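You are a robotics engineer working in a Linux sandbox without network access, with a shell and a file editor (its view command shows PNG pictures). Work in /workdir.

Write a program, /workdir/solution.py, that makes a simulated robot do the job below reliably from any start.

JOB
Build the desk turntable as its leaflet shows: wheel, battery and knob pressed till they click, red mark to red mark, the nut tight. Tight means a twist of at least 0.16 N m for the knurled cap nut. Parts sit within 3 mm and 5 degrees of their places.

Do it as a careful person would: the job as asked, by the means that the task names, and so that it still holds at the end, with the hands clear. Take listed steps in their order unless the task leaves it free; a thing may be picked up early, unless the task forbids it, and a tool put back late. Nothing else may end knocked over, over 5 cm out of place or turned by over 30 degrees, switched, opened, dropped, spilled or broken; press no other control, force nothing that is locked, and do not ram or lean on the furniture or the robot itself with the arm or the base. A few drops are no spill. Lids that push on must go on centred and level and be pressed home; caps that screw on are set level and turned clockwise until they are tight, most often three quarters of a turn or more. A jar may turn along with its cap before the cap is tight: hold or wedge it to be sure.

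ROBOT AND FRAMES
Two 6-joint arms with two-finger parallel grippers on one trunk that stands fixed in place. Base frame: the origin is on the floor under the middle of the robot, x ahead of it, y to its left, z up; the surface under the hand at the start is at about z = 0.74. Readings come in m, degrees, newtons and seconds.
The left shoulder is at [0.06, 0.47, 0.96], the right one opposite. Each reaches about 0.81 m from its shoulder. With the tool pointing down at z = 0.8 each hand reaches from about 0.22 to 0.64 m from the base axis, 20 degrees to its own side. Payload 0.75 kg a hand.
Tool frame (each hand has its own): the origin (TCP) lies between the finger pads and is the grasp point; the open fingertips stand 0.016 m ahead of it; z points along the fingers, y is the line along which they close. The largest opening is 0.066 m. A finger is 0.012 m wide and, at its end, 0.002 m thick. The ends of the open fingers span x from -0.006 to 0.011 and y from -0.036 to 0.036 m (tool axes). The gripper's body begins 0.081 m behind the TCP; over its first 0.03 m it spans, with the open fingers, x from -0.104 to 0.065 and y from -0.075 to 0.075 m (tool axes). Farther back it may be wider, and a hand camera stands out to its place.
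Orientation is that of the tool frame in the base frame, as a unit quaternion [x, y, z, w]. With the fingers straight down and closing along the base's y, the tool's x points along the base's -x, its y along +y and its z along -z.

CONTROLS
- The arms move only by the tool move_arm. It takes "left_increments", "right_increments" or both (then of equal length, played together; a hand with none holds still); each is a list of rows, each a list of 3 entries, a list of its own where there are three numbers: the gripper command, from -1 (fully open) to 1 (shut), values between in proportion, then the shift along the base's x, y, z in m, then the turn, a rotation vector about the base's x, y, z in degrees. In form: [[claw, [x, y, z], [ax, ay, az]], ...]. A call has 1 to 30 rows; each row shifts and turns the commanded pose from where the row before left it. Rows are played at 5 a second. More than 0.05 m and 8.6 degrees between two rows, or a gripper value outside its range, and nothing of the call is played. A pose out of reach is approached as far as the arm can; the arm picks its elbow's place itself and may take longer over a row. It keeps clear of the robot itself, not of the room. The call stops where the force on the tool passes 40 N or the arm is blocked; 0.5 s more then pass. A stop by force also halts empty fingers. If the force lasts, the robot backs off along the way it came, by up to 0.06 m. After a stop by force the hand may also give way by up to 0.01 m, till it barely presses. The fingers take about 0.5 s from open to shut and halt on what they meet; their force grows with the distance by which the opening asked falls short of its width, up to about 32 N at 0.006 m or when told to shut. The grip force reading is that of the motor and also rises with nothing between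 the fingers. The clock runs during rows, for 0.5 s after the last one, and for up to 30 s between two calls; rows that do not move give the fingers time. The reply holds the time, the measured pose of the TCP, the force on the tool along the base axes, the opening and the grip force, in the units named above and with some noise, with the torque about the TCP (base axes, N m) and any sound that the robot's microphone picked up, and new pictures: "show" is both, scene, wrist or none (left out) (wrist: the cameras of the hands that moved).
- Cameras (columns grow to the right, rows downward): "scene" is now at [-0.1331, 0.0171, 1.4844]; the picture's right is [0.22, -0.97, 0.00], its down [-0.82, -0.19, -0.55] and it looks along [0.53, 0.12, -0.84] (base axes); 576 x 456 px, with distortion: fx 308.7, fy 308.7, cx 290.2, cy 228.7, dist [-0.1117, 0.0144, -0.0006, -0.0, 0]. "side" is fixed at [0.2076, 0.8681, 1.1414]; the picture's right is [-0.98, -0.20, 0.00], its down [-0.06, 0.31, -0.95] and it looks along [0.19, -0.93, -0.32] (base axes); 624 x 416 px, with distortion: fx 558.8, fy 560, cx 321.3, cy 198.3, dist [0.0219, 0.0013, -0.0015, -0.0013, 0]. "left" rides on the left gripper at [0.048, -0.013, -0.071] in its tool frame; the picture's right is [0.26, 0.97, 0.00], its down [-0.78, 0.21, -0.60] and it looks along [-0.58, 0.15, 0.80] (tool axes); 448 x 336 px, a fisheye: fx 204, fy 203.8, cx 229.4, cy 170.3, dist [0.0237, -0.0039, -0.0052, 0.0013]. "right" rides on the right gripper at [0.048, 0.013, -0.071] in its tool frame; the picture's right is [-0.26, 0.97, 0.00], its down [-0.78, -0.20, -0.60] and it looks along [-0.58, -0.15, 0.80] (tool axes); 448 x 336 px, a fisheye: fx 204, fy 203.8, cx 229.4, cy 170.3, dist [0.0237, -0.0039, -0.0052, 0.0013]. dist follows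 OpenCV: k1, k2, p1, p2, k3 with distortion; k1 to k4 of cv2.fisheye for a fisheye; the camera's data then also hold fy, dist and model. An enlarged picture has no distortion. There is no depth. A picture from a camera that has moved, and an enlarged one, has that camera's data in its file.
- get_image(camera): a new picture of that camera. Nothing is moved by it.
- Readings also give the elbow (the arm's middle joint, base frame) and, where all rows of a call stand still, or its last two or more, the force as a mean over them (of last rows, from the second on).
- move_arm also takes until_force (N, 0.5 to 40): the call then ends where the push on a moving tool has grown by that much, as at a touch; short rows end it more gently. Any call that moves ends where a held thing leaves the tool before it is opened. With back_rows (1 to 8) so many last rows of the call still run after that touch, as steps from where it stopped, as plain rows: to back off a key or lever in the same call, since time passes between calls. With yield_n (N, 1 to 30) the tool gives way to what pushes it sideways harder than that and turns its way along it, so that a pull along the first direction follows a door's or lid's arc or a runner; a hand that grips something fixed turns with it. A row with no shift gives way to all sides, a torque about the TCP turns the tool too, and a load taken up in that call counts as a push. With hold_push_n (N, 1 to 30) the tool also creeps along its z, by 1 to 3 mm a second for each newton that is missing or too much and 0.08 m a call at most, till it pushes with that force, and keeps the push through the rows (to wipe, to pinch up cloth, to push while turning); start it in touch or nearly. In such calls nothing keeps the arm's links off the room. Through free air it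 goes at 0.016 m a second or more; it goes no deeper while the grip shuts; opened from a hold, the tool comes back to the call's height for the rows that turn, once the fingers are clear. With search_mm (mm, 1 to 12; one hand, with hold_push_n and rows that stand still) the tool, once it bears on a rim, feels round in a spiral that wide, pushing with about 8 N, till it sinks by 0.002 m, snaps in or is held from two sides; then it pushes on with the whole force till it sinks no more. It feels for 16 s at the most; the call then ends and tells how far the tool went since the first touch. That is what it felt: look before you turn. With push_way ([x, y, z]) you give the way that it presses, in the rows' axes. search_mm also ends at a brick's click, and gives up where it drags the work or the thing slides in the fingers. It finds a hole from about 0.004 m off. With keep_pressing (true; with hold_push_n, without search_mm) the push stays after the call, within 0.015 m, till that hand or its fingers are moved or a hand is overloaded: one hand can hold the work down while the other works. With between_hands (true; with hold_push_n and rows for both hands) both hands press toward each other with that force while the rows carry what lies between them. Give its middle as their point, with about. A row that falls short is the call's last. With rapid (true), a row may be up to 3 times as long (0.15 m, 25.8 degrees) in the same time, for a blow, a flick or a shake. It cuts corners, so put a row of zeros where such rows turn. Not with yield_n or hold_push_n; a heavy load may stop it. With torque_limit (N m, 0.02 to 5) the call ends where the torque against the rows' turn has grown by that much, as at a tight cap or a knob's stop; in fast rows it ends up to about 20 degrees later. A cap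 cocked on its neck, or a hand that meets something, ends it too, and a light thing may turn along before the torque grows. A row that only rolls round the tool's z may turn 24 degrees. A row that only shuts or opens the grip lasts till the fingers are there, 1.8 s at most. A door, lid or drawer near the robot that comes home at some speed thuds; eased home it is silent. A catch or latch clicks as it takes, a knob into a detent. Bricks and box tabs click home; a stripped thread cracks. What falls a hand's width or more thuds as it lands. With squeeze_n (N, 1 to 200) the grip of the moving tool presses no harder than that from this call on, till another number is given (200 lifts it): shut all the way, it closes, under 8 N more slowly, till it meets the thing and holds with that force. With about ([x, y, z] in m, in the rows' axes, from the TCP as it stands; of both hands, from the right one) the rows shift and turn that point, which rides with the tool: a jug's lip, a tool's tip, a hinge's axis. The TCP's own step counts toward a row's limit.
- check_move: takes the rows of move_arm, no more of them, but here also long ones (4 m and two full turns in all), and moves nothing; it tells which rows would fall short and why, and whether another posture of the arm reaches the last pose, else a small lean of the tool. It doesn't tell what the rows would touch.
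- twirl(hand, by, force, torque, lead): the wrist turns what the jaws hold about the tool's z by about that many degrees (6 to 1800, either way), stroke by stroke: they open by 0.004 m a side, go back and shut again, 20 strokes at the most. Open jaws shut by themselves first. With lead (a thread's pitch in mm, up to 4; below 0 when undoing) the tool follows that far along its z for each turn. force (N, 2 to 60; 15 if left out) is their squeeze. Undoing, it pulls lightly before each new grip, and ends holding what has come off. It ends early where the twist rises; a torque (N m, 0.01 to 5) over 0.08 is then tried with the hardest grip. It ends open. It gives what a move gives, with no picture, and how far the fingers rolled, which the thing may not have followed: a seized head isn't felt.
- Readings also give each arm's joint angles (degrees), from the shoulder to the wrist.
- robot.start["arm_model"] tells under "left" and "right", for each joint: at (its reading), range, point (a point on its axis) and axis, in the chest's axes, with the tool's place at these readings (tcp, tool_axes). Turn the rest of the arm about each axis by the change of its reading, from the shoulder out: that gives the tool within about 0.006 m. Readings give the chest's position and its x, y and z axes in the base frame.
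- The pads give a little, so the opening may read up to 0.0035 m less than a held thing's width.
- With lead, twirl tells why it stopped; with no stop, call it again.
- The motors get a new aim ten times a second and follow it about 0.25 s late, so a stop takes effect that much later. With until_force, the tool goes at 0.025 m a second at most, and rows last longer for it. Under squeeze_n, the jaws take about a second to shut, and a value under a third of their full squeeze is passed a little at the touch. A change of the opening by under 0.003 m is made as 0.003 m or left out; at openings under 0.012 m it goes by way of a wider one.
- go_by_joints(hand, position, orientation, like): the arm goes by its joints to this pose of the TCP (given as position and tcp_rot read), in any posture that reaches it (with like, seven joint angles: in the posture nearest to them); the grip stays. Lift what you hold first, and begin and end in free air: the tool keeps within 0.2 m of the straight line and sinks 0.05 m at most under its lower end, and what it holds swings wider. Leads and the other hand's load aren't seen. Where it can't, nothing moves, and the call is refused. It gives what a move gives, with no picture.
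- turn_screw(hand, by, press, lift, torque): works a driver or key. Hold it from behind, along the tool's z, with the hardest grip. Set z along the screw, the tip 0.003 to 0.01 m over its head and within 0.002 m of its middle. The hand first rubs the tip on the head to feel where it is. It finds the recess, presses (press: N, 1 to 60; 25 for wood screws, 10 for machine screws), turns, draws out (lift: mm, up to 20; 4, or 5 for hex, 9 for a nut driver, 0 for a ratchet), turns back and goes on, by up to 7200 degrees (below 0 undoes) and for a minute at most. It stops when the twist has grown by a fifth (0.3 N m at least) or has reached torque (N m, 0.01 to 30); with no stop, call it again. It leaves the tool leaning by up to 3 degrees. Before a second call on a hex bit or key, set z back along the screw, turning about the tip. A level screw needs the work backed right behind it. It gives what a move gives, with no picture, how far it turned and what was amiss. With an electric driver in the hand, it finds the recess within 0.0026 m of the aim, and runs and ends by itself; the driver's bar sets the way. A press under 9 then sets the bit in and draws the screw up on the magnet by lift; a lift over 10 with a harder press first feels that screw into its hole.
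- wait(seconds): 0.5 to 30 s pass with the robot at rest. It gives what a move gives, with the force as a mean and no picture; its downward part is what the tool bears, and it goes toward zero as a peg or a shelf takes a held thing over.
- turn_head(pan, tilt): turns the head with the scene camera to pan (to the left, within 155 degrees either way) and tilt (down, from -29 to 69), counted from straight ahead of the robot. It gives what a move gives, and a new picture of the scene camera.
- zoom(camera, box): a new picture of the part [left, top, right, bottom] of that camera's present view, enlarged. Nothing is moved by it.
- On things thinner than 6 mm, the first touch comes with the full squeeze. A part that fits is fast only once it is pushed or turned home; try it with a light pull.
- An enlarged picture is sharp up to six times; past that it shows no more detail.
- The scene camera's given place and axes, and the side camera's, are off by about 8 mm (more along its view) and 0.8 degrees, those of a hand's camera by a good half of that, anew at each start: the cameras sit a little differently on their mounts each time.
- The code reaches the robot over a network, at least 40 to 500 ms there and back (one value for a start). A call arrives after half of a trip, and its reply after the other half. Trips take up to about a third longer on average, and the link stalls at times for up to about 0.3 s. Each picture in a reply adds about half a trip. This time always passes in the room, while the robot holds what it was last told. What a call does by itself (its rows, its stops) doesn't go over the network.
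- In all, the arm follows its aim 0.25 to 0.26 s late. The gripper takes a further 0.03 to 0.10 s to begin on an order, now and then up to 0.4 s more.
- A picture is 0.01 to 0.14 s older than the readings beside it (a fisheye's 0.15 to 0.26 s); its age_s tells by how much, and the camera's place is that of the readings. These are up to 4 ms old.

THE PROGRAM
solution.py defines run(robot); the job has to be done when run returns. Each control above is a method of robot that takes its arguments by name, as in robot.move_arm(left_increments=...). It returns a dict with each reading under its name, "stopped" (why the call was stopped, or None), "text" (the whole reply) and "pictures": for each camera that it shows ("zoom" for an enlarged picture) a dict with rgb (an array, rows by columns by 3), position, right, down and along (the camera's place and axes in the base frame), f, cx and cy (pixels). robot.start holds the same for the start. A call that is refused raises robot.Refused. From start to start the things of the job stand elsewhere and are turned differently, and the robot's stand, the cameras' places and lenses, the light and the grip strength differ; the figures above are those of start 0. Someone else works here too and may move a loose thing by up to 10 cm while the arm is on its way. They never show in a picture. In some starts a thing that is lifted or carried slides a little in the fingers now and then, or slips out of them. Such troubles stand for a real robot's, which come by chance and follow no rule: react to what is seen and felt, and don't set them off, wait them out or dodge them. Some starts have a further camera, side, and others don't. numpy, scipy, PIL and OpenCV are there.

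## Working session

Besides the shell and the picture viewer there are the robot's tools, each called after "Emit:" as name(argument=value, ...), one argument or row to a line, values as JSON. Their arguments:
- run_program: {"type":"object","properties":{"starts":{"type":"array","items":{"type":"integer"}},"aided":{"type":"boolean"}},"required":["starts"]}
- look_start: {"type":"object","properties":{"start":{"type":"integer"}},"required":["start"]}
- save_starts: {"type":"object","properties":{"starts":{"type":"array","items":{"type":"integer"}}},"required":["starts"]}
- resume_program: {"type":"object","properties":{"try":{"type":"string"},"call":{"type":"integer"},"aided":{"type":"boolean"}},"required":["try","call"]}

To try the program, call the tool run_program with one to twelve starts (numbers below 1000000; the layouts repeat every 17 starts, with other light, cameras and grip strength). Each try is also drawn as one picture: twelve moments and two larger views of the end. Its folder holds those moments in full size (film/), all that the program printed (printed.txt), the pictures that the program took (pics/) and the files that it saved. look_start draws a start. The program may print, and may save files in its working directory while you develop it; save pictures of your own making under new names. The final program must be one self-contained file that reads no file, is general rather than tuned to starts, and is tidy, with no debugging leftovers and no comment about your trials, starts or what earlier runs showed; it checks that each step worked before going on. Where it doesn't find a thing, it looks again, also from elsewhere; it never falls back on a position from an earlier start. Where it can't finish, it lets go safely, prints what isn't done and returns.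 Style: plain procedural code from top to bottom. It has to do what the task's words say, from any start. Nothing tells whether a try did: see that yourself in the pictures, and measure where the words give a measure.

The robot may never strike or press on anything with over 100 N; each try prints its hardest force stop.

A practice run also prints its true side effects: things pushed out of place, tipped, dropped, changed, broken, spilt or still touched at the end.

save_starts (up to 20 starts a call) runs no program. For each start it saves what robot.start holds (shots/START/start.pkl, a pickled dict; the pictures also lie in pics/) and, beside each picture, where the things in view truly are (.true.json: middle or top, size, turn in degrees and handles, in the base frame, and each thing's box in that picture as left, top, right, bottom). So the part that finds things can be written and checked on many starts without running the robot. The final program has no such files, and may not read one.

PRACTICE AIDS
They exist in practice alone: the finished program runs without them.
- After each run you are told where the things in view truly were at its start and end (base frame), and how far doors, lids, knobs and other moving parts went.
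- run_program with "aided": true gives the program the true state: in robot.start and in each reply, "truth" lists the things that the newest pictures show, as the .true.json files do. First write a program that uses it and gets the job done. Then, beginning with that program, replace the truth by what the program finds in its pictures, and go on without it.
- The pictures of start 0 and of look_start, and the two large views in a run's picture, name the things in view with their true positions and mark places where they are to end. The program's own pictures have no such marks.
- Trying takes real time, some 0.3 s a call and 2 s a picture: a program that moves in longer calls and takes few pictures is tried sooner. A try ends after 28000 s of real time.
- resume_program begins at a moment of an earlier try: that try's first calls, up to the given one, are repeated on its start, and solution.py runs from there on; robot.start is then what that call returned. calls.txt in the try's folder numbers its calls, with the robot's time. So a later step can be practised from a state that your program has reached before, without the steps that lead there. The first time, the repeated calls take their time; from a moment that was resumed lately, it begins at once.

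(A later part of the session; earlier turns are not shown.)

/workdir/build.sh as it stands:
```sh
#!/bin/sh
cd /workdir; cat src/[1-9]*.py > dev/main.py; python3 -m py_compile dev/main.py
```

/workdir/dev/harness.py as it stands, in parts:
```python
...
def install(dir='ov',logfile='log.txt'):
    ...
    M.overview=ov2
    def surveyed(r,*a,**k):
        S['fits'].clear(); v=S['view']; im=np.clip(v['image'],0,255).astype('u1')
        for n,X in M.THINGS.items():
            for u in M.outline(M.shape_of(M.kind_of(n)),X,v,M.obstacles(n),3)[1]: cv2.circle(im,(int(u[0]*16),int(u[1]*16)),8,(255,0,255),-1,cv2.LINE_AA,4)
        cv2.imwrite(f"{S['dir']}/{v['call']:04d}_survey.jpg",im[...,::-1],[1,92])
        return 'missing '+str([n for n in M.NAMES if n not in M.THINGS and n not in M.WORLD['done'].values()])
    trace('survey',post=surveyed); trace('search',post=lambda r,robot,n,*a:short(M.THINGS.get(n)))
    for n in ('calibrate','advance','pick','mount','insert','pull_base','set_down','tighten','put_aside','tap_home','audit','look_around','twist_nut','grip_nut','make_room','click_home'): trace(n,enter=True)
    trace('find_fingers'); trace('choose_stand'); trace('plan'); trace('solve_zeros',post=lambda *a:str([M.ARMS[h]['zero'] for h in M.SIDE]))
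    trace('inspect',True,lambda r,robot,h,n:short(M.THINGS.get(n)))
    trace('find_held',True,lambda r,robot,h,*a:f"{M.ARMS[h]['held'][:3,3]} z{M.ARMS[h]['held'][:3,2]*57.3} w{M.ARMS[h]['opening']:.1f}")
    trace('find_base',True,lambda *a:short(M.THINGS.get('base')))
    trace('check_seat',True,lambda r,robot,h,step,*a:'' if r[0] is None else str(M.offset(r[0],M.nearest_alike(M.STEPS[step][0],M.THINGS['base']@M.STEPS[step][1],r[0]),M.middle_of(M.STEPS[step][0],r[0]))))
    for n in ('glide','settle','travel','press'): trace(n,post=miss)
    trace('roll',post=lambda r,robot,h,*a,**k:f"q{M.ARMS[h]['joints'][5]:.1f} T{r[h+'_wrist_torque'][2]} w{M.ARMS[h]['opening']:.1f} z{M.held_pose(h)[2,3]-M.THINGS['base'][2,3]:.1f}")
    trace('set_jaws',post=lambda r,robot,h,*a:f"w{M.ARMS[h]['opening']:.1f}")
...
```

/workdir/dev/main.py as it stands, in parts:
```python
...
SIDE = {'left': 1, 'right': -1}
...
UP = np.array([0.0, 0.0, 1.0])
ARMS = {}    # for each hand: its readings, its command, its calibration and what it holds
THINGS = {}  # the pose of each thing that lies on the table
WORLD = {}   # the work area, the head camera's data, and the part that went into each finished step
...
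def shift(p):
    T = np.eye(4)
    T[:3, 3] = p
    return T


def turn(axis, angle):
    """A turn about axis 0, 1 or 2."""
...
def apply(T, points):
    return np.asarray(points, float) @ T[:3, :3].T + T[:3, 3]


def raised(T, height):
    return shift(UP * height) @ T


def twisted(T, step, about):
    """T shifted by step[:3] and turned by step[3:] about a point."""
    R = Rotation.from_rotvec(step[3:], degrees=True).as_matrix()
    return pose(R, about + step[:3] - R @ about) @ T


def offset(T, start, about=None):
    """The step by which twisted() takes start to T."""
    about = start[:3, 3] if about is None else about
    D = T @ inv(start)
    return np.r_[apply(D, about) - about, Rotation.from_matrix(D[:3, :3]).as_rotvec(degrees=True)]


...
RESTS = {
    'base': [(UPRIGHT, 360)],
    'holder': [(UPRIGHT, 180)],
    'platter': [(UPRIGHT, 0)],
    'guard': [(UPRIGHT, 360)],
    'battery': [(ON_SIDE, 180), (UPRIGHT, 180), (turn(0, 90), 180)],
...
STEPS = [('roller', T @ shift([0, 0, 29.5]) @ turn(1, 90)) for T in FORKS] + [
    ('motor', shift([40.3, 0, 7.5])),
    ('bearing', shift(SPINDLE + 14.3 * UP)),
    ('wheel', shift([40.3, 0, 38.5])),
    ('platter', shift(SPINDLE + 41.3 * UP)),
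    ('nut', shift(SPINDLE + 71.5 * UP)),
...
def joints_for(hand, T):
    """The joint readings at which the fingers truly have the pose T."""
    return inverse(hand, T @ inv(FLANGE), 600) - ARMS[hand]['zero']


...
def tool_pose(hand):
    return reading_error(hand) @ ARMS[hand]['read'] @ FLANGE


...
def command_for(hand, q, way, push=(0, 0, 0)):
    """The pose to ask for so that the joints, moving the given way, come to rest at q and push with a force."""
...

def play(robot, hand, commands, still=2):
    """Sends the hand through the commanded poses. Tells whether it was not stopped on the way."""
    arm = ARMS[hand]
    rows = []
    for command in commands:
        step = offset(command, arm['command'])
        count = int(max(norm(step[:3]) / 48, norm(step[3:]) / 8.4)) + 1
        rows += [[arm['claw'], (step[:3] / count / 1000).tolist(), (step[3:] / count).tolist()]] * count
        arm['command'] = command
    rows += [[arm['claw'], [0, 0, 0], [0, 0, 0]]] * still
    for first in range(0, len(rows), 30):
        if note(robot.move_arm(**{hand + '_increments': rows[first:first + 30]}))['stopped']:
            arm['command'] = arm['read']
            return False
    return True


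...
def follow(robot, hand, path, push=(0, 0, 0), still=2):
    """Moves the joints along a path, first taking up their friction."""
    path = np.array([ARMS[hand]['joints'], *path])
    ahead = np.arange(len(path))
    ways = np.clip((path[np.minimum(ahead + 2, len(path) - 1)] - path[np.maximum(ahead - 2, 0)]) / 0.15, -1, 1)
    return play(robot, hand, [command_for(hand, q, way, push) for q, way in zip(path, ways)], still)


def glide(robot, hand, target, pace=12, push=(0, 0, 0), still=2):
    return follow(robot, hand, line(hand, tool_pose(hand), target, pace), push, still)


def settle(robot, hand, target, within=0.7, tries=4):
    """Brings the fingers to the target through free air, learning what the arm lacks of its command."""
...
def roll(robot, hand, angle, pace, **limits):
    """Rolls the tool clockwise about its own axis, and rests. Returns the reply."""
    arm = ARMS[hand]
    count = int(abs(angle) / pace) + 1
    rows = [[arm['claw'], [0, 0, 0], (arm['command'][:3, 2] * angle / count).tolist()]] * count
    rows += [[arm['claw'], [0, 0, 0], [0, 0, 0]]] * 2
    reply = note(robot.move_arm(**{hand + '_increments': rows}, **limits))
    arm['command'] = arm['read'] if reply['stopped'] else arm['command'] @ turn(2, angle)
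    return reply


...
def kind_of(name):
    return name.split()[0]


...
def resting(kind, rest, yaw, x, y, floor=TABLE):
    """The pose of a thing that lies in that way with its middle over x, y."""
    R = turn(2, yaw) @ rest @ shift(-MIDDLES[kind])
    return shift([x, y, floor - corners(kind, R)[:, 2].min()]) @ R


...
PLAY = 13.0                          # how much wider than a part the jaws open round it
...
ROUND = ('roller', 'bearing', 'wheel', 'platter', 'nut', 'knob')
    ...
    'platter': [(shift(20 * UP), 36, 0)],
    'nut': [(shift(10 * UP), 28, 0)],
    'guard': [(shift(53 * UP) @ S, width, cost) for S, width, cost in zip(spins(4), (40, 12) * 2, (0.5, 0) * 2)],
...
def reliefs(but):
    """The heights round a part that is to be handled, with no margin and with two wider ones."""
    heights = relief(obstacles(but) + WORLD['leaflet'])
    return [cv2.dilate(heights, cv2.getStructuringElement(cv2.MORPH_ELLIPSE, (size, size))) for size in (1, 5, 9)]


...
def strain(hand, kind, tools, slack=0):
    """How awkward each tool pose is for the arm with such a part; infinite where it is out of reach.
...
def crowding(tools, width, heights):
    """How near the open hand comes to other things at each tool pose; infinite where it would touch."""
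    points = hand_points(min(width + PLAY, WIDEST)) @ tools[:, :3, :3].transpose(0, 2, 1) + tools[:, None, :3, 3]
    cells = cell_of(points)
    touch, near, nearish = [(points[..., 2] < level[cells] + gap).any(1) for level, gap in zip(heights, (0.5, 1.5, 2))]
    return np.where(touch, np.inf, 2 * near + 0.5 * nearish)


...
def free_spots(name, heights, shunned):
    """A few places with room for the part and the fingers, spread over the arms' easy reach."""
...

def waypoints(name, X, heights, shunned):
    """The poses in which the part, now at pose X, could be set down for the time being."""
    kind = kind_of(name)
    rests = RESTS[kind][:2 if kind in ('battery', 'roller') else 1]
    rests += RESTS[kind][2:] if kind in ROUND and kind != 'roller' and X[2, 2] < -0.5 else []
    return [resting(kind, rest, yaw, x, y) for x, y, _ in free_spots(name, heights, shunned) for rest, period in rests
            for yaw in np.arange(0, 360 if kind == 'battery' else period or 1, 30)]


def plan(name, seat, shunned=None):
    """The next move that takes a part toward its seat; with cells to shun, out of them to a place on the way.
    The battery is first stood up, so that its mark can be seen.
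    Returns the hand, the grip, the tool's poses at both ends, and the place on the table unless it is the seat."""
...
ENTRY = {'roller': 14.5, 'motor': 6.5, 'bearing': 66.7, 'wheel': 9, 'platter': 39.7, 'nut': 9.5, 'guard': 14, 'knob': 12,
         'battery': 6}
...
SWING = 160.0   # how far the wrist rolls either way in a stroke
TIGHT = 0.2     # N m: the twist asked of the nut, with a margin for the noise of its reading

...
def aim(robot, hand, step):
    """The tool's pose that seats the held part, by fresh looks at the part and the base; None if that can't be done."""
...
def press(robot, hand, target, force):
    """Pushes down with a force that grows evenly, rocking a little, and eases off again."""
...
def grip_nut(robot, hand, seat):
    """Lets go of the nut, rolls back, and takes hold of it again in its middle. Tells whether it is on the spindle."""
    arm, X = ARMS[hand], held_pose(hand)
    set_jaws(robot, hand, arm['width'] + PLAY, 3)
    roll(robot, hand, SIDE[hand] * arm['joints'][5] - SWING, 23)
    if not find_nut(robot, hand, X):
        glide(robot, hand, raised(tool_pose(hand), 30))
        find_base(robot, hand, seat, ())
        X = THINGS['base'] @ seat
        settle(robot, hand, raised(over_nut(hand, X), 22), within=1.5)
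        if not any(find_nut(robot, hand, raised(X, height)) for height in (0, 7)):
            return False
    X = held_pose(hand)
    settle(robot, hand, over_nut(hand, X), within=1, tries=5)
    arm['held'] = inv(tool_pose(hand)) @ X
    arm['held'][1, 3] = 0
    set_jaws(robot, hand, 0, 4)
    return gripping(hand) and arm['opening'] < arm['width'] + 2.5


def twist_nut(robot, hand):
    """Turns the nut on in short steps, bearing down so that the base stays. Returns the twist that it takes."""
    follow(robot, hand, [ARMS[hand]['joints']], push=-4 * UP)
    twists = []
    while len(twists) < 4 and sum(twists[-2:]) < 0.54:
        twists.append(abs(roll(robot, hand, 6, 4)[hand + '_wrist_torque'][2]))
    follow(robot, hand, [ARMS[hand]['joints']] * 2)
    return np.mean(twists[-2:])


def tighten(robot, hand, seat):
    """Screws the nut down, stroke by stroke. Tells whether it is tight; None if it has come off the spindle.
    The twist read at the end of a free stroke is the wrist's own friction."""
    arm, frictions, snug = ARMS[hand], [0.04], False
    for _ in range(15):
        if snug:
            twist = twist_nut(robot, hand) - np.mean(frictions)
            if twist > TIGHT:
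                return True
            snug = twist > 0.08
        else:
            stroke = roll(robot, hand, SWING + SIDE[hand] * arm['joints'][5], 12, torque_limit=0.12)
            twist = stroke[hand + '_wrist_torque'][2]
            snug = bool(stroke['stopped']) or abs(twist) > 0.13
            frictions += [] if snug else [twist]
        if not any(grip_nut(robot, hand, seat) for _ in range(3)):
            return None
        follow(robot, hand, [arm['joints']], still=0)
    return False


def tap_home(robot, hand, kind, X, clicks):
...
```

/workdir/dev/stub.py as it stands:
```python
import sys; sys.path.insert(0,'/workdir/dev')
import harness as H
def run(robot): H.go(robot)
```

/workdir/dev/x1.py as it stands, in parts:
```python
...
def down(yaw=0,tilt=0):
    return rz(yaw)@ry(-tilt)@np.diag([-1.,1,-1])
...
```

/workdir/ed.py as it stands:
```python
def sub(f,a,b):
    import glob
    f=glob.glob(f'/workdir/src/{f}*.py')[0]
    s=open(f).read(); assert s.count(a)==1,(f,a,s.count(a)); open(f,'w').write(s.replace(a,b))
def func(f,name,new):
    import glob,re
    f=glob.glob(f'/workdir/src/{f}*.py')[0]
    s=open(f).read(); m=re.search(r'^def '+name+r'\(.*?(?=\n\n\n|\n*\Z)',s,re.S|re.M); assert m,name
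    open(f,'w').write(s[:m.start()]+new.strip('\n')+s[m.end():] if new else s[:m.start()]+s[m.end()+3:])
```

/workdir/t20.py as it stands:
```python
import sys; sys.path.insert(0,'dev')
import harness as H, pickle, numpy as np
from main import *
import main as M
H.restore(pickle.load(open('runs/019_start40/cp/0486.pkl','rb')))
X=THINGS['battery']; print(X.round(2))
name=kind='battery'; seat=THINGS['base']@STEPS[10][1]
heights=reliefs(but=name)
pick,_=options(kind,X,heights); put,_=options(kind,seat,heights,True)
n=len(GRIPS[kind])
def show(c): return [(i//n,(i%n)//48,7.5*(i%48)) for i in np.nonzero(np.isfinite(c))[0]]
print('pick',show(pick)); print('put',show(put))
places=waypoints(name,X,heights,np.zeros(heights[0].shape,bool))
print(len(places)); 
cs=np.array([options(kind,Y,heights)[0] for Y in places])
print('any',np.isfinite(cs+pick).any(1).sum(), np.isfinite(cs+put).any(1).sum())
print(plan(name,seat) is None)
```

```bash
cd /workdir && python3 - <<'E'
from ed import *
sub(6,"'nut': [(shift(10 * UP), 28, 0)]","'nut': [(shift([-1.5, 0, 10]), 28, 0)]")
func(6,'waypoints','''
def waypoints(name, X, heights, shunned):
    """The poses in which the part, now at pose X, could be set down for the time being."""
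    kind = kind_of(name)
    rests = RESTS[kind][:2 if kind == 'roller' else 1]
    if kind == 'battery':
        rests = [(turn(1, angle), 360) for angle in (-90, 0, 90)]
    elif kind in ROUND and kind != 'roller' and X[2, 2] < -0.5:
        rests += RESTS[kind][2:]
    return [resting(kind, rest, yaw, x, y) for x, y, _ in free_spots(name, heights, shunned) for rest, period in rests
            for yaw in np.arange(0, period or 1, 30)]
''')
sub(3,'''def play(robot''','''def halted(hand):
    """After a stop the robot holds the hand where it is, by a command that lies above it by about the arm's sag."""
    arm = ARMS[hand]
    sag = offset(command_for(hand, arm['joints'], 0), arm['read'])
    arm['command'] = twisted(arm['read'], sag * 12 / max(norm(sag[:3]), 12), arm['read'][:3, 3])


def play(robot''')
sub(3,"""            arm['command'] = arm['read']
            return False""","""            halted(hand)
            return False""")
sub(3,"""    arm['command'] = arm['read'] if reply['stopped'] else arm['command'] @ turn(2, angle)
""","""    arm['command'] = arm['command'] @ turn(2, angle)
    if reply['stopped']:
        halted(hand)
""")
func(8,'insert','''
def wind_back(robot, hand):
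    """Rolls the wrist back to the start of a stroke."""
    roll(robot, hand, SIDE[hand] * ARMS[hand]['joints'][5] - SWING, 23)


def lower_in(robot, hand, kind, target):
    """Lowers the part straight into its seat. Tells whether it got past the rim."""
    settle(robot, hand, raised(target, ENTRY[kind] + 3), within=0.6, tries=6)
    glide(robot, hand, raised(target, ENTRY[kind] - 6.5), pace=3)
    return tool_pose(hand)[2, 3] < target[2, 3] + ENTRY[kind] - 3 and glide(robot, hand, target, pace=5)


def start_thread(robot, hand, target):
    """Sets the nut on the spindle and gives it one stroke. Tells whether the thread has drawn it down."""
    settle(robot, hand, raised(target, ENTRY['nut'] + 3), within=0.6, tries=6)
    glide(robot, hand, raised(target, ENTRY['nut'] - 3), pace=2, push=-UP)
    height = tool_pose(hand)[2, 3]
    roll(robot, hand, SWING + SIDE[hand] * ARMS[hand]['joints'][5], 12)
    return tool_pose(hand)[2, 3] < min(height - 0.6, target[2, 3] + ENTRY['nut'] - 0.5)


def leaning(target, seat, corner, share, inset, height):
    """The tool's pose that tips the battery onto one of its corners, that far from the pocket's corner."""
    R, (x, y) = seat[:3, :3], corner
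    step = np.r_[R @ [-inset * x, -inset * y, height], R @ [-4.5 * y * share, 10 * x * share, 0]]
    return twisted(target, step, apply(seat, [11 * x, 25 * y, 0]))


def hook_in(robot, hand, target, seat, attempt):
    """The battery's pocket has no lead-in: dips one corner in, pushes it into the pocket's corner,
    rights the battery there and presses. Tells whether it went down."""
    clicks, choices = WORLD['clicks'], [(1, 1), (-1, 1), (1, -1), (-1, -1)]
    tools = np.array([leaning(target, seat, corner, 1, 0, 2) for corner in choices])
    costs = strain(hand, 'battery', tools, slack=8) + crowding(tools, ARMS[hand]['width'] - PLAY, reliefs(but=None))
    corner = choices[np.argsort(costs)[attempt % max(np.isfinite(costs).sum(), 1)]]
    settle(robot, hand, leaning(target, seat, corner, 1, 3, 10), within=1.2, tries=4)
    glide(robot, hand, leaning(target, seat, corner, 1, 3, -1), pace=3)
    path = [joints_for(hand, leaning(target, seat, corner, share, 0, -1)) for share in np.linspace(1, 0, 8)]
    way = np.sign(joints_for(hand, leaning(target, seat, corner, 1, 0, -6)) - path[0]) * [0, 1, 1, 0, 0, 0]
    pushes = [seat[:3, :3] @ [corner[0] * force, corner[1] * force, -2] for force in (0.5, 1, 1.5, 1.8)]
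    play(robot, hand, [command_for(hand, path[0], way, push) for push in pushes])
    follow(robot, hand, path, pushes[-1])
    press(robot, hand, target, 15)
    return WORLD['clicks'] > clicks or tool_pose(hand)[2, 3] < target[2, 3] + 2.5


def insert(robot, hand, step):
    """Lines the held part up over its seat and puts it in, anew if it lands on the rim.
    Returns the tool's pose at the seat, or None if the part did not go in."""
    kind, seat = STEPS[step]
    for attempt in range(14):
        if kind == 'nut':
            wind_back(robot, hand)
        target = aim(robot, hand, step)
        if target is None:
            return None
        stray = turn(2, 137.5 * attempt) @ shift([0.35 * np.sqrt(max(attempt - 3, 0)), 0, 0])
        target = shift(stray[:3, 3]) @ target
        if (hook_in(robot, hand, target, THINGS['base'] @ seat, attempt) if kind == 'battery' else
                start_thread(robot, hand, target) if kind == 'nut' else lower_in(robot, hand, kind, target)):
            return target
        glide(robot, hand, raised(target, ENTRY[kind] + 8))
    return None
''')
sub(8,"""    roll(robot, hand, SIDE[hand] * arm['joints'][5] - SWING, 23)
    if not find_nut""","""    wind_back(robot, hand)
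    if not find_nut""")
sub(8,'''so that the base stays. Returns the twist that it takes."""''','''so that the base stays.
    Returns the twist that it takes; that is the peak, since the pads slip from rib to rib."""''')
sub(8,"    return np.mean(twists[-2:])","    return np.mean(sorted(twists)[-2:])")
sub(8,"TIGHT = 0.2     #","TIGHT = 0.19    #")
func(8,'tighten','''
def tighten(robot, hand, seat):
    """Screws the nut down, stroke by stroke. Tells whether it is tight; None if it has come off the spindle.
    The twist read at the end of a free stroke is the wrist's own friction."""
    arm, frictions, snug = ARMS[hand], [0.04], False
    for _ in range(15):
        if not any(grip_nut(robot, hand, seat) for _ in range(3)):
            return None
        follow(robot, hand, [arm['joints']], still=0)
        if snug:
            twist = twist_nut(robot, hand) - np.mean(frictions)
            if twist > TIGHT:
                return True
            snug = twist > 0.08
        else:
            stroke = roll(robot, hand, SWING + SIDE[hand] * arm['joints'][5], 12, torque_limit=0.12)
            twist = stroke[hand + '_wrist_torque'][2]
            snug = bool(stroke['stopped']) or abs(twist) > 0.13
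            frictions += [] if snug else [twist]
    return False
''')
E
./build.sh; python3 t20.py | tail -2
python3 - <<'E'
s=open('/workdir/dev/harness.py').read()
s=s.replace("'make_room','click_home')","'make_room','click_home','hook_in','start_thread')")
open('/workdir/dev/harness.py','w').write(s)
E
cp dev/stub.py solution.py
```

```text
any 43 82
False
```

Emit:
run_program(
  starts=[36,39,41,42,44,45,50,40,48,49],
  aided=true,
)

```text
start 36: the program ran to its end; ended at 1024 s after 547 calls; force stops 0; side effects: none; picture: runs/023_start36/film.png
truly, at the start (base frame, m): turntable base middle [0.534, -0.006, 0.781], turned -105.0 degrees; roller middle [0.337, 0.104, 0.752], turned 78.0 degrees; roller middle [0.295, 0.096, 0.752], turned -108.0 degrees; roller middle [0.54, 0.245, 0.752], turned 138.0 degrees; brass bearing middle [0.374, 0.176, 0.754], turned 161.0 degrees; stepper motor middle [0.311, 0.219, 0.76], turned 100.0 degrees; dotted platter middle [0.576, -0.264, 0.755], turned -81.0 degrees; wheel guard middle [0.339, -0.088, 0.768], turned -102.0 degrees; drive wheel middle [0.35, 0.035, 0.747], turned 95.0 degrees; knurled cap nut middle [0.3, -0.258, 0.748], turned -19.0 degrees; battery pack middle [0.444, -0.285, 0.751], turned 27.0 degrees; speed knob middle [0.379, -0.163, 0.75], turned -127.0 degrees; roller holder middle [0.525, 0.201, 0.756], turned -90.0 degrees; white plug middle [0.3, -0.429, 0.746], turned 0.0 degrees; white plug middle [0.346, -0.429, 0.746], turned 0.0 degrees; copper heat sink middle [0.458, 0.45, 0.757], turned -84.0 degrees
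truly, at the end (base frame, m): turntable base middle [0.342, -0.133, 0.781], turned -101.0 degrees; roller middle [0.388, -0.121, 0.77], turned 140.0 degrees; roller middle [0.359, -0.04, 0.77], turned -101.0 degrees; roller middle [0.303, -0.105, 0.77], turned -161.0 degrees; brass bearing middle [0.35, -0.088, 0.769], turned -172.0 degrees; stepper motor middle [0.334, -0.172, 0.768], turned 79.0 degrees; dotted platter middle [0.35, -0.088, 0.797], turned -96.0 degrees; wheel guard middle [0.333, -0.182, 0.783], turned -101.0 degrees; drive wheel middle [0.334, -0.172, 0.786], turned 79.0 degrees; knurled cap nut middle [0.35, -0.088, 0.82], turned -32.0 degrees; battery pack middle [0.348, -0.236, 0.763], turned -101.0 degrees; speed knob middle [0.276, -0.222, 0.765], turned -90.0 degrees; white plug middle [0.3, -0.429, 0.746], turned 0.0 degrees; white lead middle [0.323, -0.544, 0.743]; white plug middle [0.346, -0.429, 0.746], turned 0.0 degrees; green plug middle [0.405, -0.429, 0.745], turned 0.0 degrees
The turntable is built.
done 11 cpu 67 calls 547 t 1024.0 real 1462

start 39: the program ran to its end; ended at 1130 s after 605 calls; force stops 1, the hardest at 47 N; side effects: none; picture: runs/023_start39/film.png
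truly, at the start (base frame, m): turntable base middle [0.517, 0.01, 0.781], turned -92.0 degrees; roller middle [0.369, 0.088, 0.752], turned -62.0 degrees; roller middle [0.628, -0.086, 0.752], turned -71.0 degrees; roller middle [0.561, 0.242, 0.752], turned 54.0 degrees; brass bearing middle [0.328, 0.219, 0.754], turned 115.0 degrees; stepper motor middle [0.644, -0.017, 0.76], turned 141.0 degrees; dotted platter middle [0.579, -0.27, 0.755], turned -167.0 degrees; wheel guard middle [0.328, -0.097, 0.768], turned -57.0 degrees; drive wheel middle [0.316, 0.118, 0.747], turned -159.0 degrees; knurled cap nut middle [0.307, 0.038, 0.748], turned 54.0 degrees; battery pack middle [0.351, -0.29, 0.751], turned 104.0 degrees; speed knob middle [0.329, -0.213, 0.75], turned 28.0 degrees; roller holder middle [0.523, 0.185, 0.756], turned -90.0 degrees; copper heat sink middle [0.458, 0.45, 0.757], turned -84.0 degrees; laser module middle [0.458, 0.52, 0.761], turned -90.0 degrees; white plug middle [0.346, -0.429, 0.746], turned 0.0 degrees
truly, at the end (base frame, m): turntable base middle [0.381, -0.137, 0.781], turned -76.0 degrees; roller middle [0.358, -0.045, 0.77], turned -76.0 degrees; roller middle [0.335, -0.128, 0.77], turned 44.0 degrees; roller middle [0.419, -0.107, 0.77], turned 164.0 degrees; brass bearing middle [0.37, -0.093, 0.769], turned -18.0 degrees; stepper motor middle [0.391, -0.176, 0.768], turned 104.0 degrees; dotted platter middle [0.37, -0.093, 0.797], turned -169.0 degrees; wheel guard middle [0.394, -0.185, 0.783], turned -76.0 degrees; drive wheel middle [0.391, -0.176, 0.786], turned -115.0 degrees; knurled cap nut middle [0.37, -0.093, 0.82], turned -124.0 degrees; battery pack middle [0.43, -0.228, 0.763], turned -76.0 degrees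; speed knob middle [0.359, -0.246, 0.765], turned 67.0 degrees; white plug middle [0.3, -0.429, 0.746], turned 0.0 degrees; white lead middle [0.323, -0.543, 0.743]; white plug middle [0.346, -0.429, 0.746], turned 0.0 degrees; green plug middle [0.405, -0.429, 0.745], turned 0.0 degrees
The turntable is built.
done 11 cpu 62 calls 605 t 1129.9 real 1614

start 41: the program ran to its end; ended at 1018 s after 608 calls; force stops 0; side effects: none; picture: runs/023_start41/film.png
truly, at the start (base frame, m): turntable base middle [0.523, -0.015, 0.781], turned -90.0 degrees; roller middle [0.351, 0.059, 0.752], turned 175.0 degrees; roller middle [0.637, 0.11, 0.752], turned -12.0 degrees; roller middle [0.433, 0.226, 0.752], turned 32.0 degrees; brass bearing middle [0.321, 0.169, 0.754], turned -29.0 degrees; stepper motor middle [0.295, 0.049, 0.76], turned 33.0 degrees; dotted platter middle [0.526, -0.237, 0.755], turned 98.0 degrees; wheel guard middle [0.321, -0.032, 0.768], turned 36.0 degrees; drive wheel middle [0.375, 0.083, 0.747], turned 10.0 degrees; knurled cap nut middle [0.393, -0.049, 0.748], turned 64.0 degrees; battery pack middle [0.311, -0.347, 0.751], turned -171.0 degrees; speed knob middle [0.381, -0.232, 0.75], turned 90.0 degrees; roller holder middle [0.501, 0.182, 0.756], turned -87.0 degrees; white plug middle [0.346, -0.429, 0.746], turned 0.0 degrees; white plug middle [0.3, -0.429, 0.746], turned 0.0 degrees; green plug middle [0.405, -0.429, 0.745], turned 0.0 degrees
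truly, at the end (base frame, m): turntable base middle [0.365, 0.022, 0.781], turned -65.0 degrees; roller middle [0.325, 0.108, 0.77], turned 115.0 degrees; roller middle [0.396, 0.059, 0.77], turned -5.0 degrees; roller middle [0.318, 0.022, 0.77], turned 55.0 degrees; brass bearing middle [0.347, 0.063, 0.769], turned -49.0 degrees; stepper motor middle [0.382, -0.015, 0.768], turned 25.0 degrees; dotted platter middle [0.346, 0.062, 0.797], turned 106.0 degrees; wheel guard middle [0.386, -0.023, 0.783], turned -65.0 degrees; drive wheel middle [0.382, -0.015, 0.786], turned -9.0 degrees; knurled cap nut middle [0.346, 0.063, 0.82], turned -43.0 degrees; battery pack middle [0.431, -0.058, 0.763], turned -65.0 degrees; speed knob middle [0.364, -0.089, 0.765], turned 115.0 degrees; white lead middle [0.323, -0.544, 0.743]; white plug middle [0.3, -0.429, 0.746], turned 0.0 degrees; white plug middle [0.346, -0.429, 0.746], turned 0.0 degrees; laser module middle [0.458, 0.52, 0.761], turned -90.0 degrees
The turntable is built.
done 11 cpu 75 calls 608 t 1017.6 real 1493

start 42: the program ran to its end; ended at 1015 s after 541 calls; force stops 0; side effects: none; picture: runs/023_start42/film.png
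truly, at the start (base frame, m): turntable base middle [0.544, -0.074, 0.781], turned -76.0 degrees; roller middle [0.36, 0.087, 0.752], turned -20.0 degrees; roller middle [0.382, 0.187, 0.752], turned -162.0 degrees; roller middle [0.608, 0.187, 0.752], turned 17.0 degrees; brass bearing middle [0.298, 0.164, 0.754], turned 25.0 degrees; stepper motor middle [0.379, -0.219, 0.76], turned -160.0 degrees; dotted platter middle [0.53, -0.316, 0.755], turned -167.0 degrees; wheel guard middle [0.367, -0.323, 0.768], turned 58.0 degrees; drive wheel middle [0.33, 0.108, 0.747], turned 134.0 degrees; knurled cap nut middle [0.343, 0.011, 0.748], turned 99.0 degrees; battery pack middle [0.383, -0.06, 0.751], turned 166.0 degrees; speed knob middle [0.383, -0.128, 0.75], turned -41.0 degrees; white plug middle [0.346, -0.479, 0.746], turned 0.0 degrees; white plug middle [0.3, -0.479, 0.746], turned 0.0 degrees; green plug middle [0.405, -0.479, 0.745], turned 0.0 degrees; green plug middle [0.451, -0.479, 0.745], turned 0.0 degrees
truly, at the end (base frame, m): turntable base middle [0.396, -0.103, 0.781], turned -37.0 degrees; roller middle [0.321, -0.046, 0.77], turned -37.0 degrees; roller middle [0.407, -0.057, 0.77], turned 23.0 degrees; roller middle [0.355, -0.126, 0.77], turned 83.0 degrees; brass bearing middle [0.361, -0.076, 0.769], turned 96.0 degrees; stepper motor middle [0.429, -0.127, 0.768], turned -127.0 degrees; dotted platter middle [0.361, -0.076, 0.797], turned -144.0 degrees; wheel guard middle [0.436, -0.134, 0.783], turned -37.0 degrees; drive wheel middle [0.429, -0.127, 0.786], turned -172.0 degrees; knurled cap nut middle [0.361, -0.076, 0.82], turned 165.0 degrees; battery pack middle [0.491, -0.144, 0.763], turned -38.0 degrees; speed knob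 middle [0.447, -0.202, 0.765], turned 27.0 degrees; white plug middle [0.3, -0.479, 0.746], turned 0.0 degrees; white plug middle [0.346, -0.479, 0.746], turned 0.0 degrees; green plug middle [0.405, -0.479, 0.745], turned 0.0 degrees; white lead middle [0.323, -0.593, 0.743]
The turntable is built.
done 11 cpu 61 calls 541 t 1015.2 real 1421

start 44: the program ran to its end; ended at 1153 s after 653 calls; force stops 0; side effects: none; picture: runs/023_start44/film.png
truly, at the start (base frame, m): turntable base middle [0.556, -0.02, 0.781], turned -88.0 degrees; roller middle [0.369, 0.202, 0.752], turned 79.0 degrees; roller middle [0.431, 0.194, 0.752], turned 90.0 degrees; roller middle [0.346, 0.063, 0.752], turned 177.0 degrees; brass bearing middle [0.28, 0.19, 0.754], turned -93.0 degrees; stepper motor middle [0.535, 0.241, 0.76], turned -61.0 degrees; dotted platter middle [0.539, -0.269, 0.755], turned -141.0 degrees; wheel guard middle [0.353, -0.173, 0.768], turned 54.0 degrees; drive wheel middle [0.399, 0.128, 0.747], turned 134.0 degrees; knurled cap nut middle [0.411, -0.014, 0.748], turned -10.0 degrees; battery pack middle [0.394, -0.256, 0.751], turned -164.0 degrees; speed knob middle [0.444, -0.094, 0.75], turned 74.0 degrees; roller holder middle [0.536, 0.175, 0.756], turned -90.0 degrees; white plug middle [0.3, -0.429, 0.746], turned 0.0 degrees; white plug middle [0.346, -0.429, 0.746], turned 0.0 degrees; green plug middle [0.405, -0.429, 0.745], turned 0.0 degrees
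truly, at the end (base frame, m): turntable base middle [0.338, -0.087, 0.781], turned -54.0 degrees; roller middle [0.361, -0.046, 0.77], turned 7.0 degrees; roller middle [0.292, -0.097, 0.77], turned 66.0 degrees; roller middle [0.283, -0.011, 0.77], turned 126.0 degrees; brass bearing middle [0.312, -0.051, 0.769], turned -25.0 degrees; stepper motor middle [0.362, -0.12, 0.768], turned -54.0 degrees; dotted platter middle [0.312, -0.051, 0.797], turned -133.0 degrees; wheel guard middle [0.368, -0.128, 0.783], turned -54.0 degrees; drive wheel middle [0.362, -0.12, 0.786], turned 79.0 degrees; knurled cap nut middle [0.312, -0.051, 0.82], turned -147.0 degrees; battery pack middle [0.417, -0.154, 0.763], turned -54.0 degrees; speed knob middle [0.358, -0.197, 0.765], turned -145.0 degrees; white plug middle [0.3, -0.429, 0.746], turned 0.0 degrees; white plug middle [0.346, -0.429, 0.746], turned 0.0 degrees; white lead middle [0.323, -0.544, 0.743]; green plug middle [0.405, -0.429, 0.745], turned 0.0 degrees
The turntable is built.
done 11 cpu 57 calls 653 t 1152.8 real 1668

start 45: the program ran to its end; ended at 916 s after 508 calls; force stops 0; side effects: none; picture: runs/023_start45/film.png
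truly, at the start (base frame, m): turntable base middle [0.56, -0.001, 0.781], turned -83.0 degrees; roller middle [0.66, 0.229, 0.751], turned 49.0 degrees; roller middle [0.317, 0.052, 0.752], turned 121.0 degrees; roller middle [0.331, 0.254, 0.752], turned 121.0 degrees; brass bearing middle [0.371, 0.198, 0.754], turned -178.0 degrees; stepper motor middle [0.392, -0.026, 0.76], turned 177.0 degrees; dotted platter middle [0.556, -0.26, 0.755], turned -98.0 degrees; wheel guard middle [0.416, -0.32, 0.768], turned -51.0 degrees; drive wheel middle [0.35, 0.15, 0.747], turned -5.0 degrees; knurled cap nut middle [0.439, 0.015, 0.748], turned -173.0 degrees; battery pack middle [0.302, -0.339, 0.751], turned -138.0 degrees; speed knob middle [0.385, -0.223, 0.75], turned -57.0 degrees; roller holder middle [0.531, 0.195, 0.756], turned -98.0 degrees; copper heat sink middle [0.458, 0.45, 0.757], turned -84.0 degrees; laser module middle [0.458, 0.52, 0.761], turned -90.0 degrees; laser window middle [0.523, 0.5, 0.747], turned -90.0 degrees
truly, at the end (base frame, m): turntable base middle [0.369, 0.017, 0.781], turned -82.0 degrees; roller middle [0.324, 0.032, 0.77], turned -142.0 degrees; roller middle [0.356, 0.111, 0.77], turned 98.0 degrees; roller middle [0.409, 0.043, 0.77], turned 158.0 degrees; brass bearing middle [0.363, 0.062, 0.769], turned 164.0 degrees; stepper motor middle [0.374, -0.022, 0.768], turned 98.0 degrees; dotted platter middle [0.363, 0.062, 0.797], turned -101.0 degrees; wheel guard middle [0.376, -0.032, 0.783], turned -82.0 degrees; drive wheel middle [0.374, -0.022, 0.786], turned 19.0 degrees; knurled cap nut middle [0.363, 0.062, 0.82], turned -9.0 degrees; battery pack middle [0.407, -0.079, 0.763], turned -82.0 degrees; speed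 knob middle [0.335, -0.088, 0.765], turned -33.0 degrees; white plug middle [0.3, -0.429, 0.746], turned 0.0 degrees; white lead middle [0.323, -0.544, 0.743]; white plug middle [0.346, -0.429, 0.746], turned 0.0 degrees; green plug middle [0.405, -0.429, 0.745], turned 0.0 degrees
The turntable is built.
done 11 cpu 65 calls 508 t 916.4 real 1362

start 50: the program ran to its end; ended at 1234 s after 733 calls; force stops 11, the hardest at 50 N; side effects: none; picture: runs/023_start50/film.png
truly, at the start (base frame, m): turntable base middle [0.536, -0.021, 0.781], turned -86.0 degrees; roller middle [0.33, -0.054, 0.752], turned 31.0 degrees; roller middle [0.341, 0.228, 0.752], turned 90.0 degrees; roller middle [0.36, 0.077, 0.752], turned -29.0 degrees; brass bearing middle [0.333, 0.008, 0.754], turned -22.0 degrees; stepper motor middle [0.293, 0.088, 0.76], turned 42.0 degrees; dotted platter middle [0.525, -0.303, 0.755], turned -174.0 degrees; wheel guard middle [0.409, -0.094, 0.768], turned -177.0 degrees; drive wheel middle [0.389, 0.215, 0.747], turned 48.0 degrees; knurled cap nut middle [0.414, 0.069, 0.748], turned -44.0 degrees; battery pack middle [0.414, -0.197, 0.751], turned 7.0 degrees; speed knob middle [0.358, -0.128, 0.75], turned 85.0 degrees; roller holder middle [0.523, 0.185, 0.756], turned -90.0 degrees; white plug middle [0.346, -0.429, 0.746], turned 0.0 degrees; green plug middle [0.405, -0.429, 0.745], turned 0.0 degrees; white plug middle [0.3, -0.429, 0.746], turned 0.0 degrees
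truly, at the end (base frame, m): turntable base middle [0.34, -0.131, 0.781], turned -63.0 degrees; roller middle [0.296, -0.047, 0.77], turned 117.0 degrees; roller middle [0.292, -0.133, 0.77], turned 57.0 degrees; roller middle [0.368, -0.093, 0.77], turned -3.0 degrees; brass bearing middle [0.319, -0.091, 0.769], turned 18.0 degrees; stepper motor middle [0.358, -0.167, 0.768], turned 28.0 degrees; dotted platter middle [0.319, -0.091, 0.797], turned -143.0 degrees; wheel guard middle [0.362, -0.175, 0.783], turned -63.0 degrees; drive wheel middle [0.358, -0.167, 0.786], turned -2.0 degrees; knurled cap nut middle [0.319, -0.091, 0.82], turned 117.0 degrees; battery pack middle [0.408, -0.208, 0.763], turned -63.0 degrees; speed knob middle [0.343, -0.242, 0.765], turned 146.0 degrees; white plug middle [0.3, -0.429, 0.746], turned 0.0 degrees; white lead middle [0.323, -0.544, 0.743]; white plug middle [0.346, -0.429, 0.746], turned 0.0 degrees; green plug middle [0.405, -0.429, 0.745], turned 0.0 degrees
The turntable is built.
done 11 cpu 66 calls 733 t 1233.7 real 1867

start 40: the program ran to its end; ended at 1400 s after 682 calls; force stops 0; side effects: none; picture: runs/023_start40/film.png
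truly, at the start (base frame, m): turntable base middle [0.537, 0.007, 0.781], turned -89.0 degrees; roller middle [0.456, 0.242, 0.751], turned 17.0 degrees; roller middle [0.382, 0.248, 0.752], turned 151.0 degrees; roller middle [0.302, 0.188, 0.752], turned -103.0 degrees; brass bearing middle [0.413, -0.01, 0.754], turned -4.0 degrees; stepper motor middle [0.361, -0.223, 0.76], turned 15.0 degrees; dotted platter middle [0.532, -0.262, 0.755], turned -38.0 degrees; wheel guard middle [0.345, -0.112, 0.768], turned 85.0 degrees; drive wheel middle [0.401, 0.122, 0.747], turned 141.0 degrees; knurled cap nut middle [0.339, 0.018, 0.748], turned -88.0 degrees; battery pack middle [0.368, -0.319, 0.751], turned 42.0 degrees; speed knob middle [0.424, 0.041, 0.75], turned -110.0 degrees; roller holder middle [0.561, 0.201, 0.756], turned -88.0 degrees; copper heat sink middle [0.458, 0.45, 0.757], turned -84.0 degrees; white plug middle [0.346, -0.429, 0.746], turned 0.0 degrees; turntable leaflet middle [0.777, -0.035, 0.873], turned -91.0 degrees
truly, at the end (base frame, m): turntable base middle [0.361, 0.034, 0.781], turned -65.0 degrees; roller middle [0.313, 0.034, 0.77], turned 55.0 degrees; roller middle [0.321, 0.121, 0.77], turned 115.0 degrees; roller middle [0.392, 0.071, 0.77], turned -5.0 degrees; brass bearing middle [0.342, 0.075, 0.769], turned -82.0 degrees; stepper motor middle [0.378, -0.002, 0.768], turned 25.0 degrees; dotted platter middle [0.342, 0.075, 0.797], turned 8.0 degrees; wheel guard middle [0.381, -0.011, 0.783], turned -65.0 degrees; drive wheel middle [0.378, -0.002, 0.786], turned 50.0 degrees; knurled cap nut middle [0.342, 0.075, 0.82], turned 85.0 degrees; battery pack middle [0.444, -0.244, 0.751], turned 120.0 degrees;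 speed knob middle [0.359, -0.077, 0.765], turned -34.0 degrees; white plug middle [0.3, -0.429, 0.746], turned 0.0 degrees; white lead middle [0.323, -0.543, 0.743]; white plug middle [0.346, -0.429, 0.746], turned 0.0 degrees; green plug middle [0.405, -0.429, 0.745], turned 0.0 degrees
Not done: the battery is not fitted.
done 10 cpu 125 calls 682 t 1399.8 real 1842

start 48: the program ran to its end; ended at 907 s after 465 calls; force stops 0; side effects: none; picture: runs/023_start48/film.png
truly, at the start (base frame, m): turntable base middle [0.548, -0.017, 0.781], turned 76.0 degrees; roller middle [0.567, 0.248, 0.752], turned -123.0 degrees; roller middle [0.306, 0.104, 0.752], turned -148.0 degrees; roller middle [0.405, 0.185, 0.752], turned -100.0 degrees; brass bearing middle [0.313, 0.219, 0.754], turned -89.0 degrees; stepper motor middle [0.441, -0.233, 0.76], turned -85.0 degrees; dotted platter middle [0.59, -0.314, 0.755], turned 0.0 degrees; wheel guard middle [0.379, -0.167, 0.768], turned -86.0 degrees; drive wheel middle [0.377, 0.054, 0.747], turned 65.0 degrees; knurled cap nut middle [0.353, -0.252, 0.748], turned 175.0 degrees; battery pack middle [0.459, -0.316, 0.751], turned 111.0 degrees; speed knob middle [0.288, -0.006, 0.75], turned -20.0 degrees; roller holder middle [0.523, 0.185, 0.756], turned -90.0 degrees; white plug middle [0.3, -0.429, 0.746], turned 0.0 degrees; white plug middle [0.346, -0.429, 0.746], turned 0.0 degrees; green plug middle [0.405, -0.429, 0.745], turned 0.0 degrees
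truly, at the end (base frame, m): turntable base middle [0.384, -0.006, 0.781], turned 66.0 degrees; roller middle [0.336, -0.007, 0.77], turned 126.0 degrees; roller middle [0.344, -0.093, 0.77], turned -114.0 degrees; roller middle [0.415, -0.042, 0.77], turned -174.0 degrees; brass bearing middle [0.365, -0.047, 0.769], turned 167.0 degrees; stepper motor middle [0.4, 0.03, 0.768], turned -114.0 degrees; dotted platter middle [0.365, -0.047, 0.797], turned -26.0 degrees; wheel guard middle [0.404, 0.039, 0.783], turned 66.0 degrees; drive wheel middle [0.4, 0.03, 0.786], turned 11.0 degrees; knurled cap nut middle [0.365, -0.047, 0.82], turned 13.0 degrees; battery pack middle [0.402, 0.095, 0.763], turned 66.0 degrees; speed knob middle [0.469, 0.065, 0.765], turned -88.0 degrees; white plug middle [0.3, -0.429, 0.746], turned 0.0 degrees; white lead middle [0.323, -0.544, 0.743]; white plug middle [0.346, -0.429, 0.746], turned 0.0 degrees; laser module middle [0.458, 0.52, 0.761], turned -90.0 degrees
The turntable is built.
done 11 cpu 39 calls 465 t 906.4 real 1303

start 49: the program ran to its end; ended at 1203 s after 554 calls; force stops 0; side effects: none; picture: runs/023_start49/film.png
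truly, at the start (base frame, m): turntable base middle [0.473, 0.035, 0.781], turned -90.0 degrees; roller middle [0.347, 0.247, 0.752], turned -178.0 degrees; roller middle [0.585, 0.245, 0.752], turned -117.0 degrees; roller middle [0.522, 0.19, 0.751], turned -114.0 degrees; brass bearing middle [0.279, 0.056, 0.754], turned 26.0 degrees; stepper motor middle [0.332, 0.072, 0.76], turned 20.0 degrees; dotted platter middle [0.52, -0.213, 0.755], turned 32.0 degrees; wheel guard middle [0.27, 0.243, 0.768], turned 162.0 degrees; drive wheel middle [0.305, -0.035, 0.747], turned 70.0 degrees; knurled cap nut middle [0.378, -0.184, 0.748], turned -51.0 degrees; battery pack middle [0.319, -0.13, 0.751], turned -178.0 degrees; speed knob middle [0.314, -0.191, 0.75], turned -50.0 degrees; roller holder middle [0.473, 0.235, 0.756], turned -90.0 degrees; green plug middle [0.401, -0.379, 0.745], turned 0.0 degrees; green plug middle [0.355, -0.379, 0.745], turned 0.0 degrees; white plug middle [0.296, -0.379, 0.746], turned 0.0 degrees
truly, at the end (base frame, m): turntable base middle [0.343, 0.009, 0.781], turned -53.0 degrees; roller middle [0.286, 0.085, 0.77], turned 127.0 degrees; roller middle [0.366, 0.051, 0.77], turned 7.0 degrees; roller middle [0.296, -0.001, 0.77], turned 67.0 degrees; brass bearing middle [0.316, 0.045, 0.769], turned 52.0 degrees; stepper motor middle [0.367, -0.023, 0.768], turned 37.0 degrees; dotted platter middle [0.316, 0.045, 0.797], turned 48.0 degrees; wheel guard middle [0.373, -0.031, 0.783], turned -53.0 degrees; drive wheel middle [0.367, -0.023, 0.786], turned 44.0 degrees; knurled cap nut middle [0.316, 0.045, 0.82], turned 161.0 degrees; battery pack middle [0.423, -0.056, 0.763], turned -53.0 degrees; speed knob middle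 [0.365, -0.1, 0.765], turned 2.0 degrees; copper heat sink middle [0.408, 0.5, 0.757], turned -84.0 degrees; white lead middle [0.273, -0.494, 0.743]; laser module middle [0.408, 0.57, 0.761], turned -90.0 degrees; green lead middle [0.378, -0.494, 0.743]
The turntable is built.
done 11 cpu 86 calls 554 t 1202.7 real 1618
```

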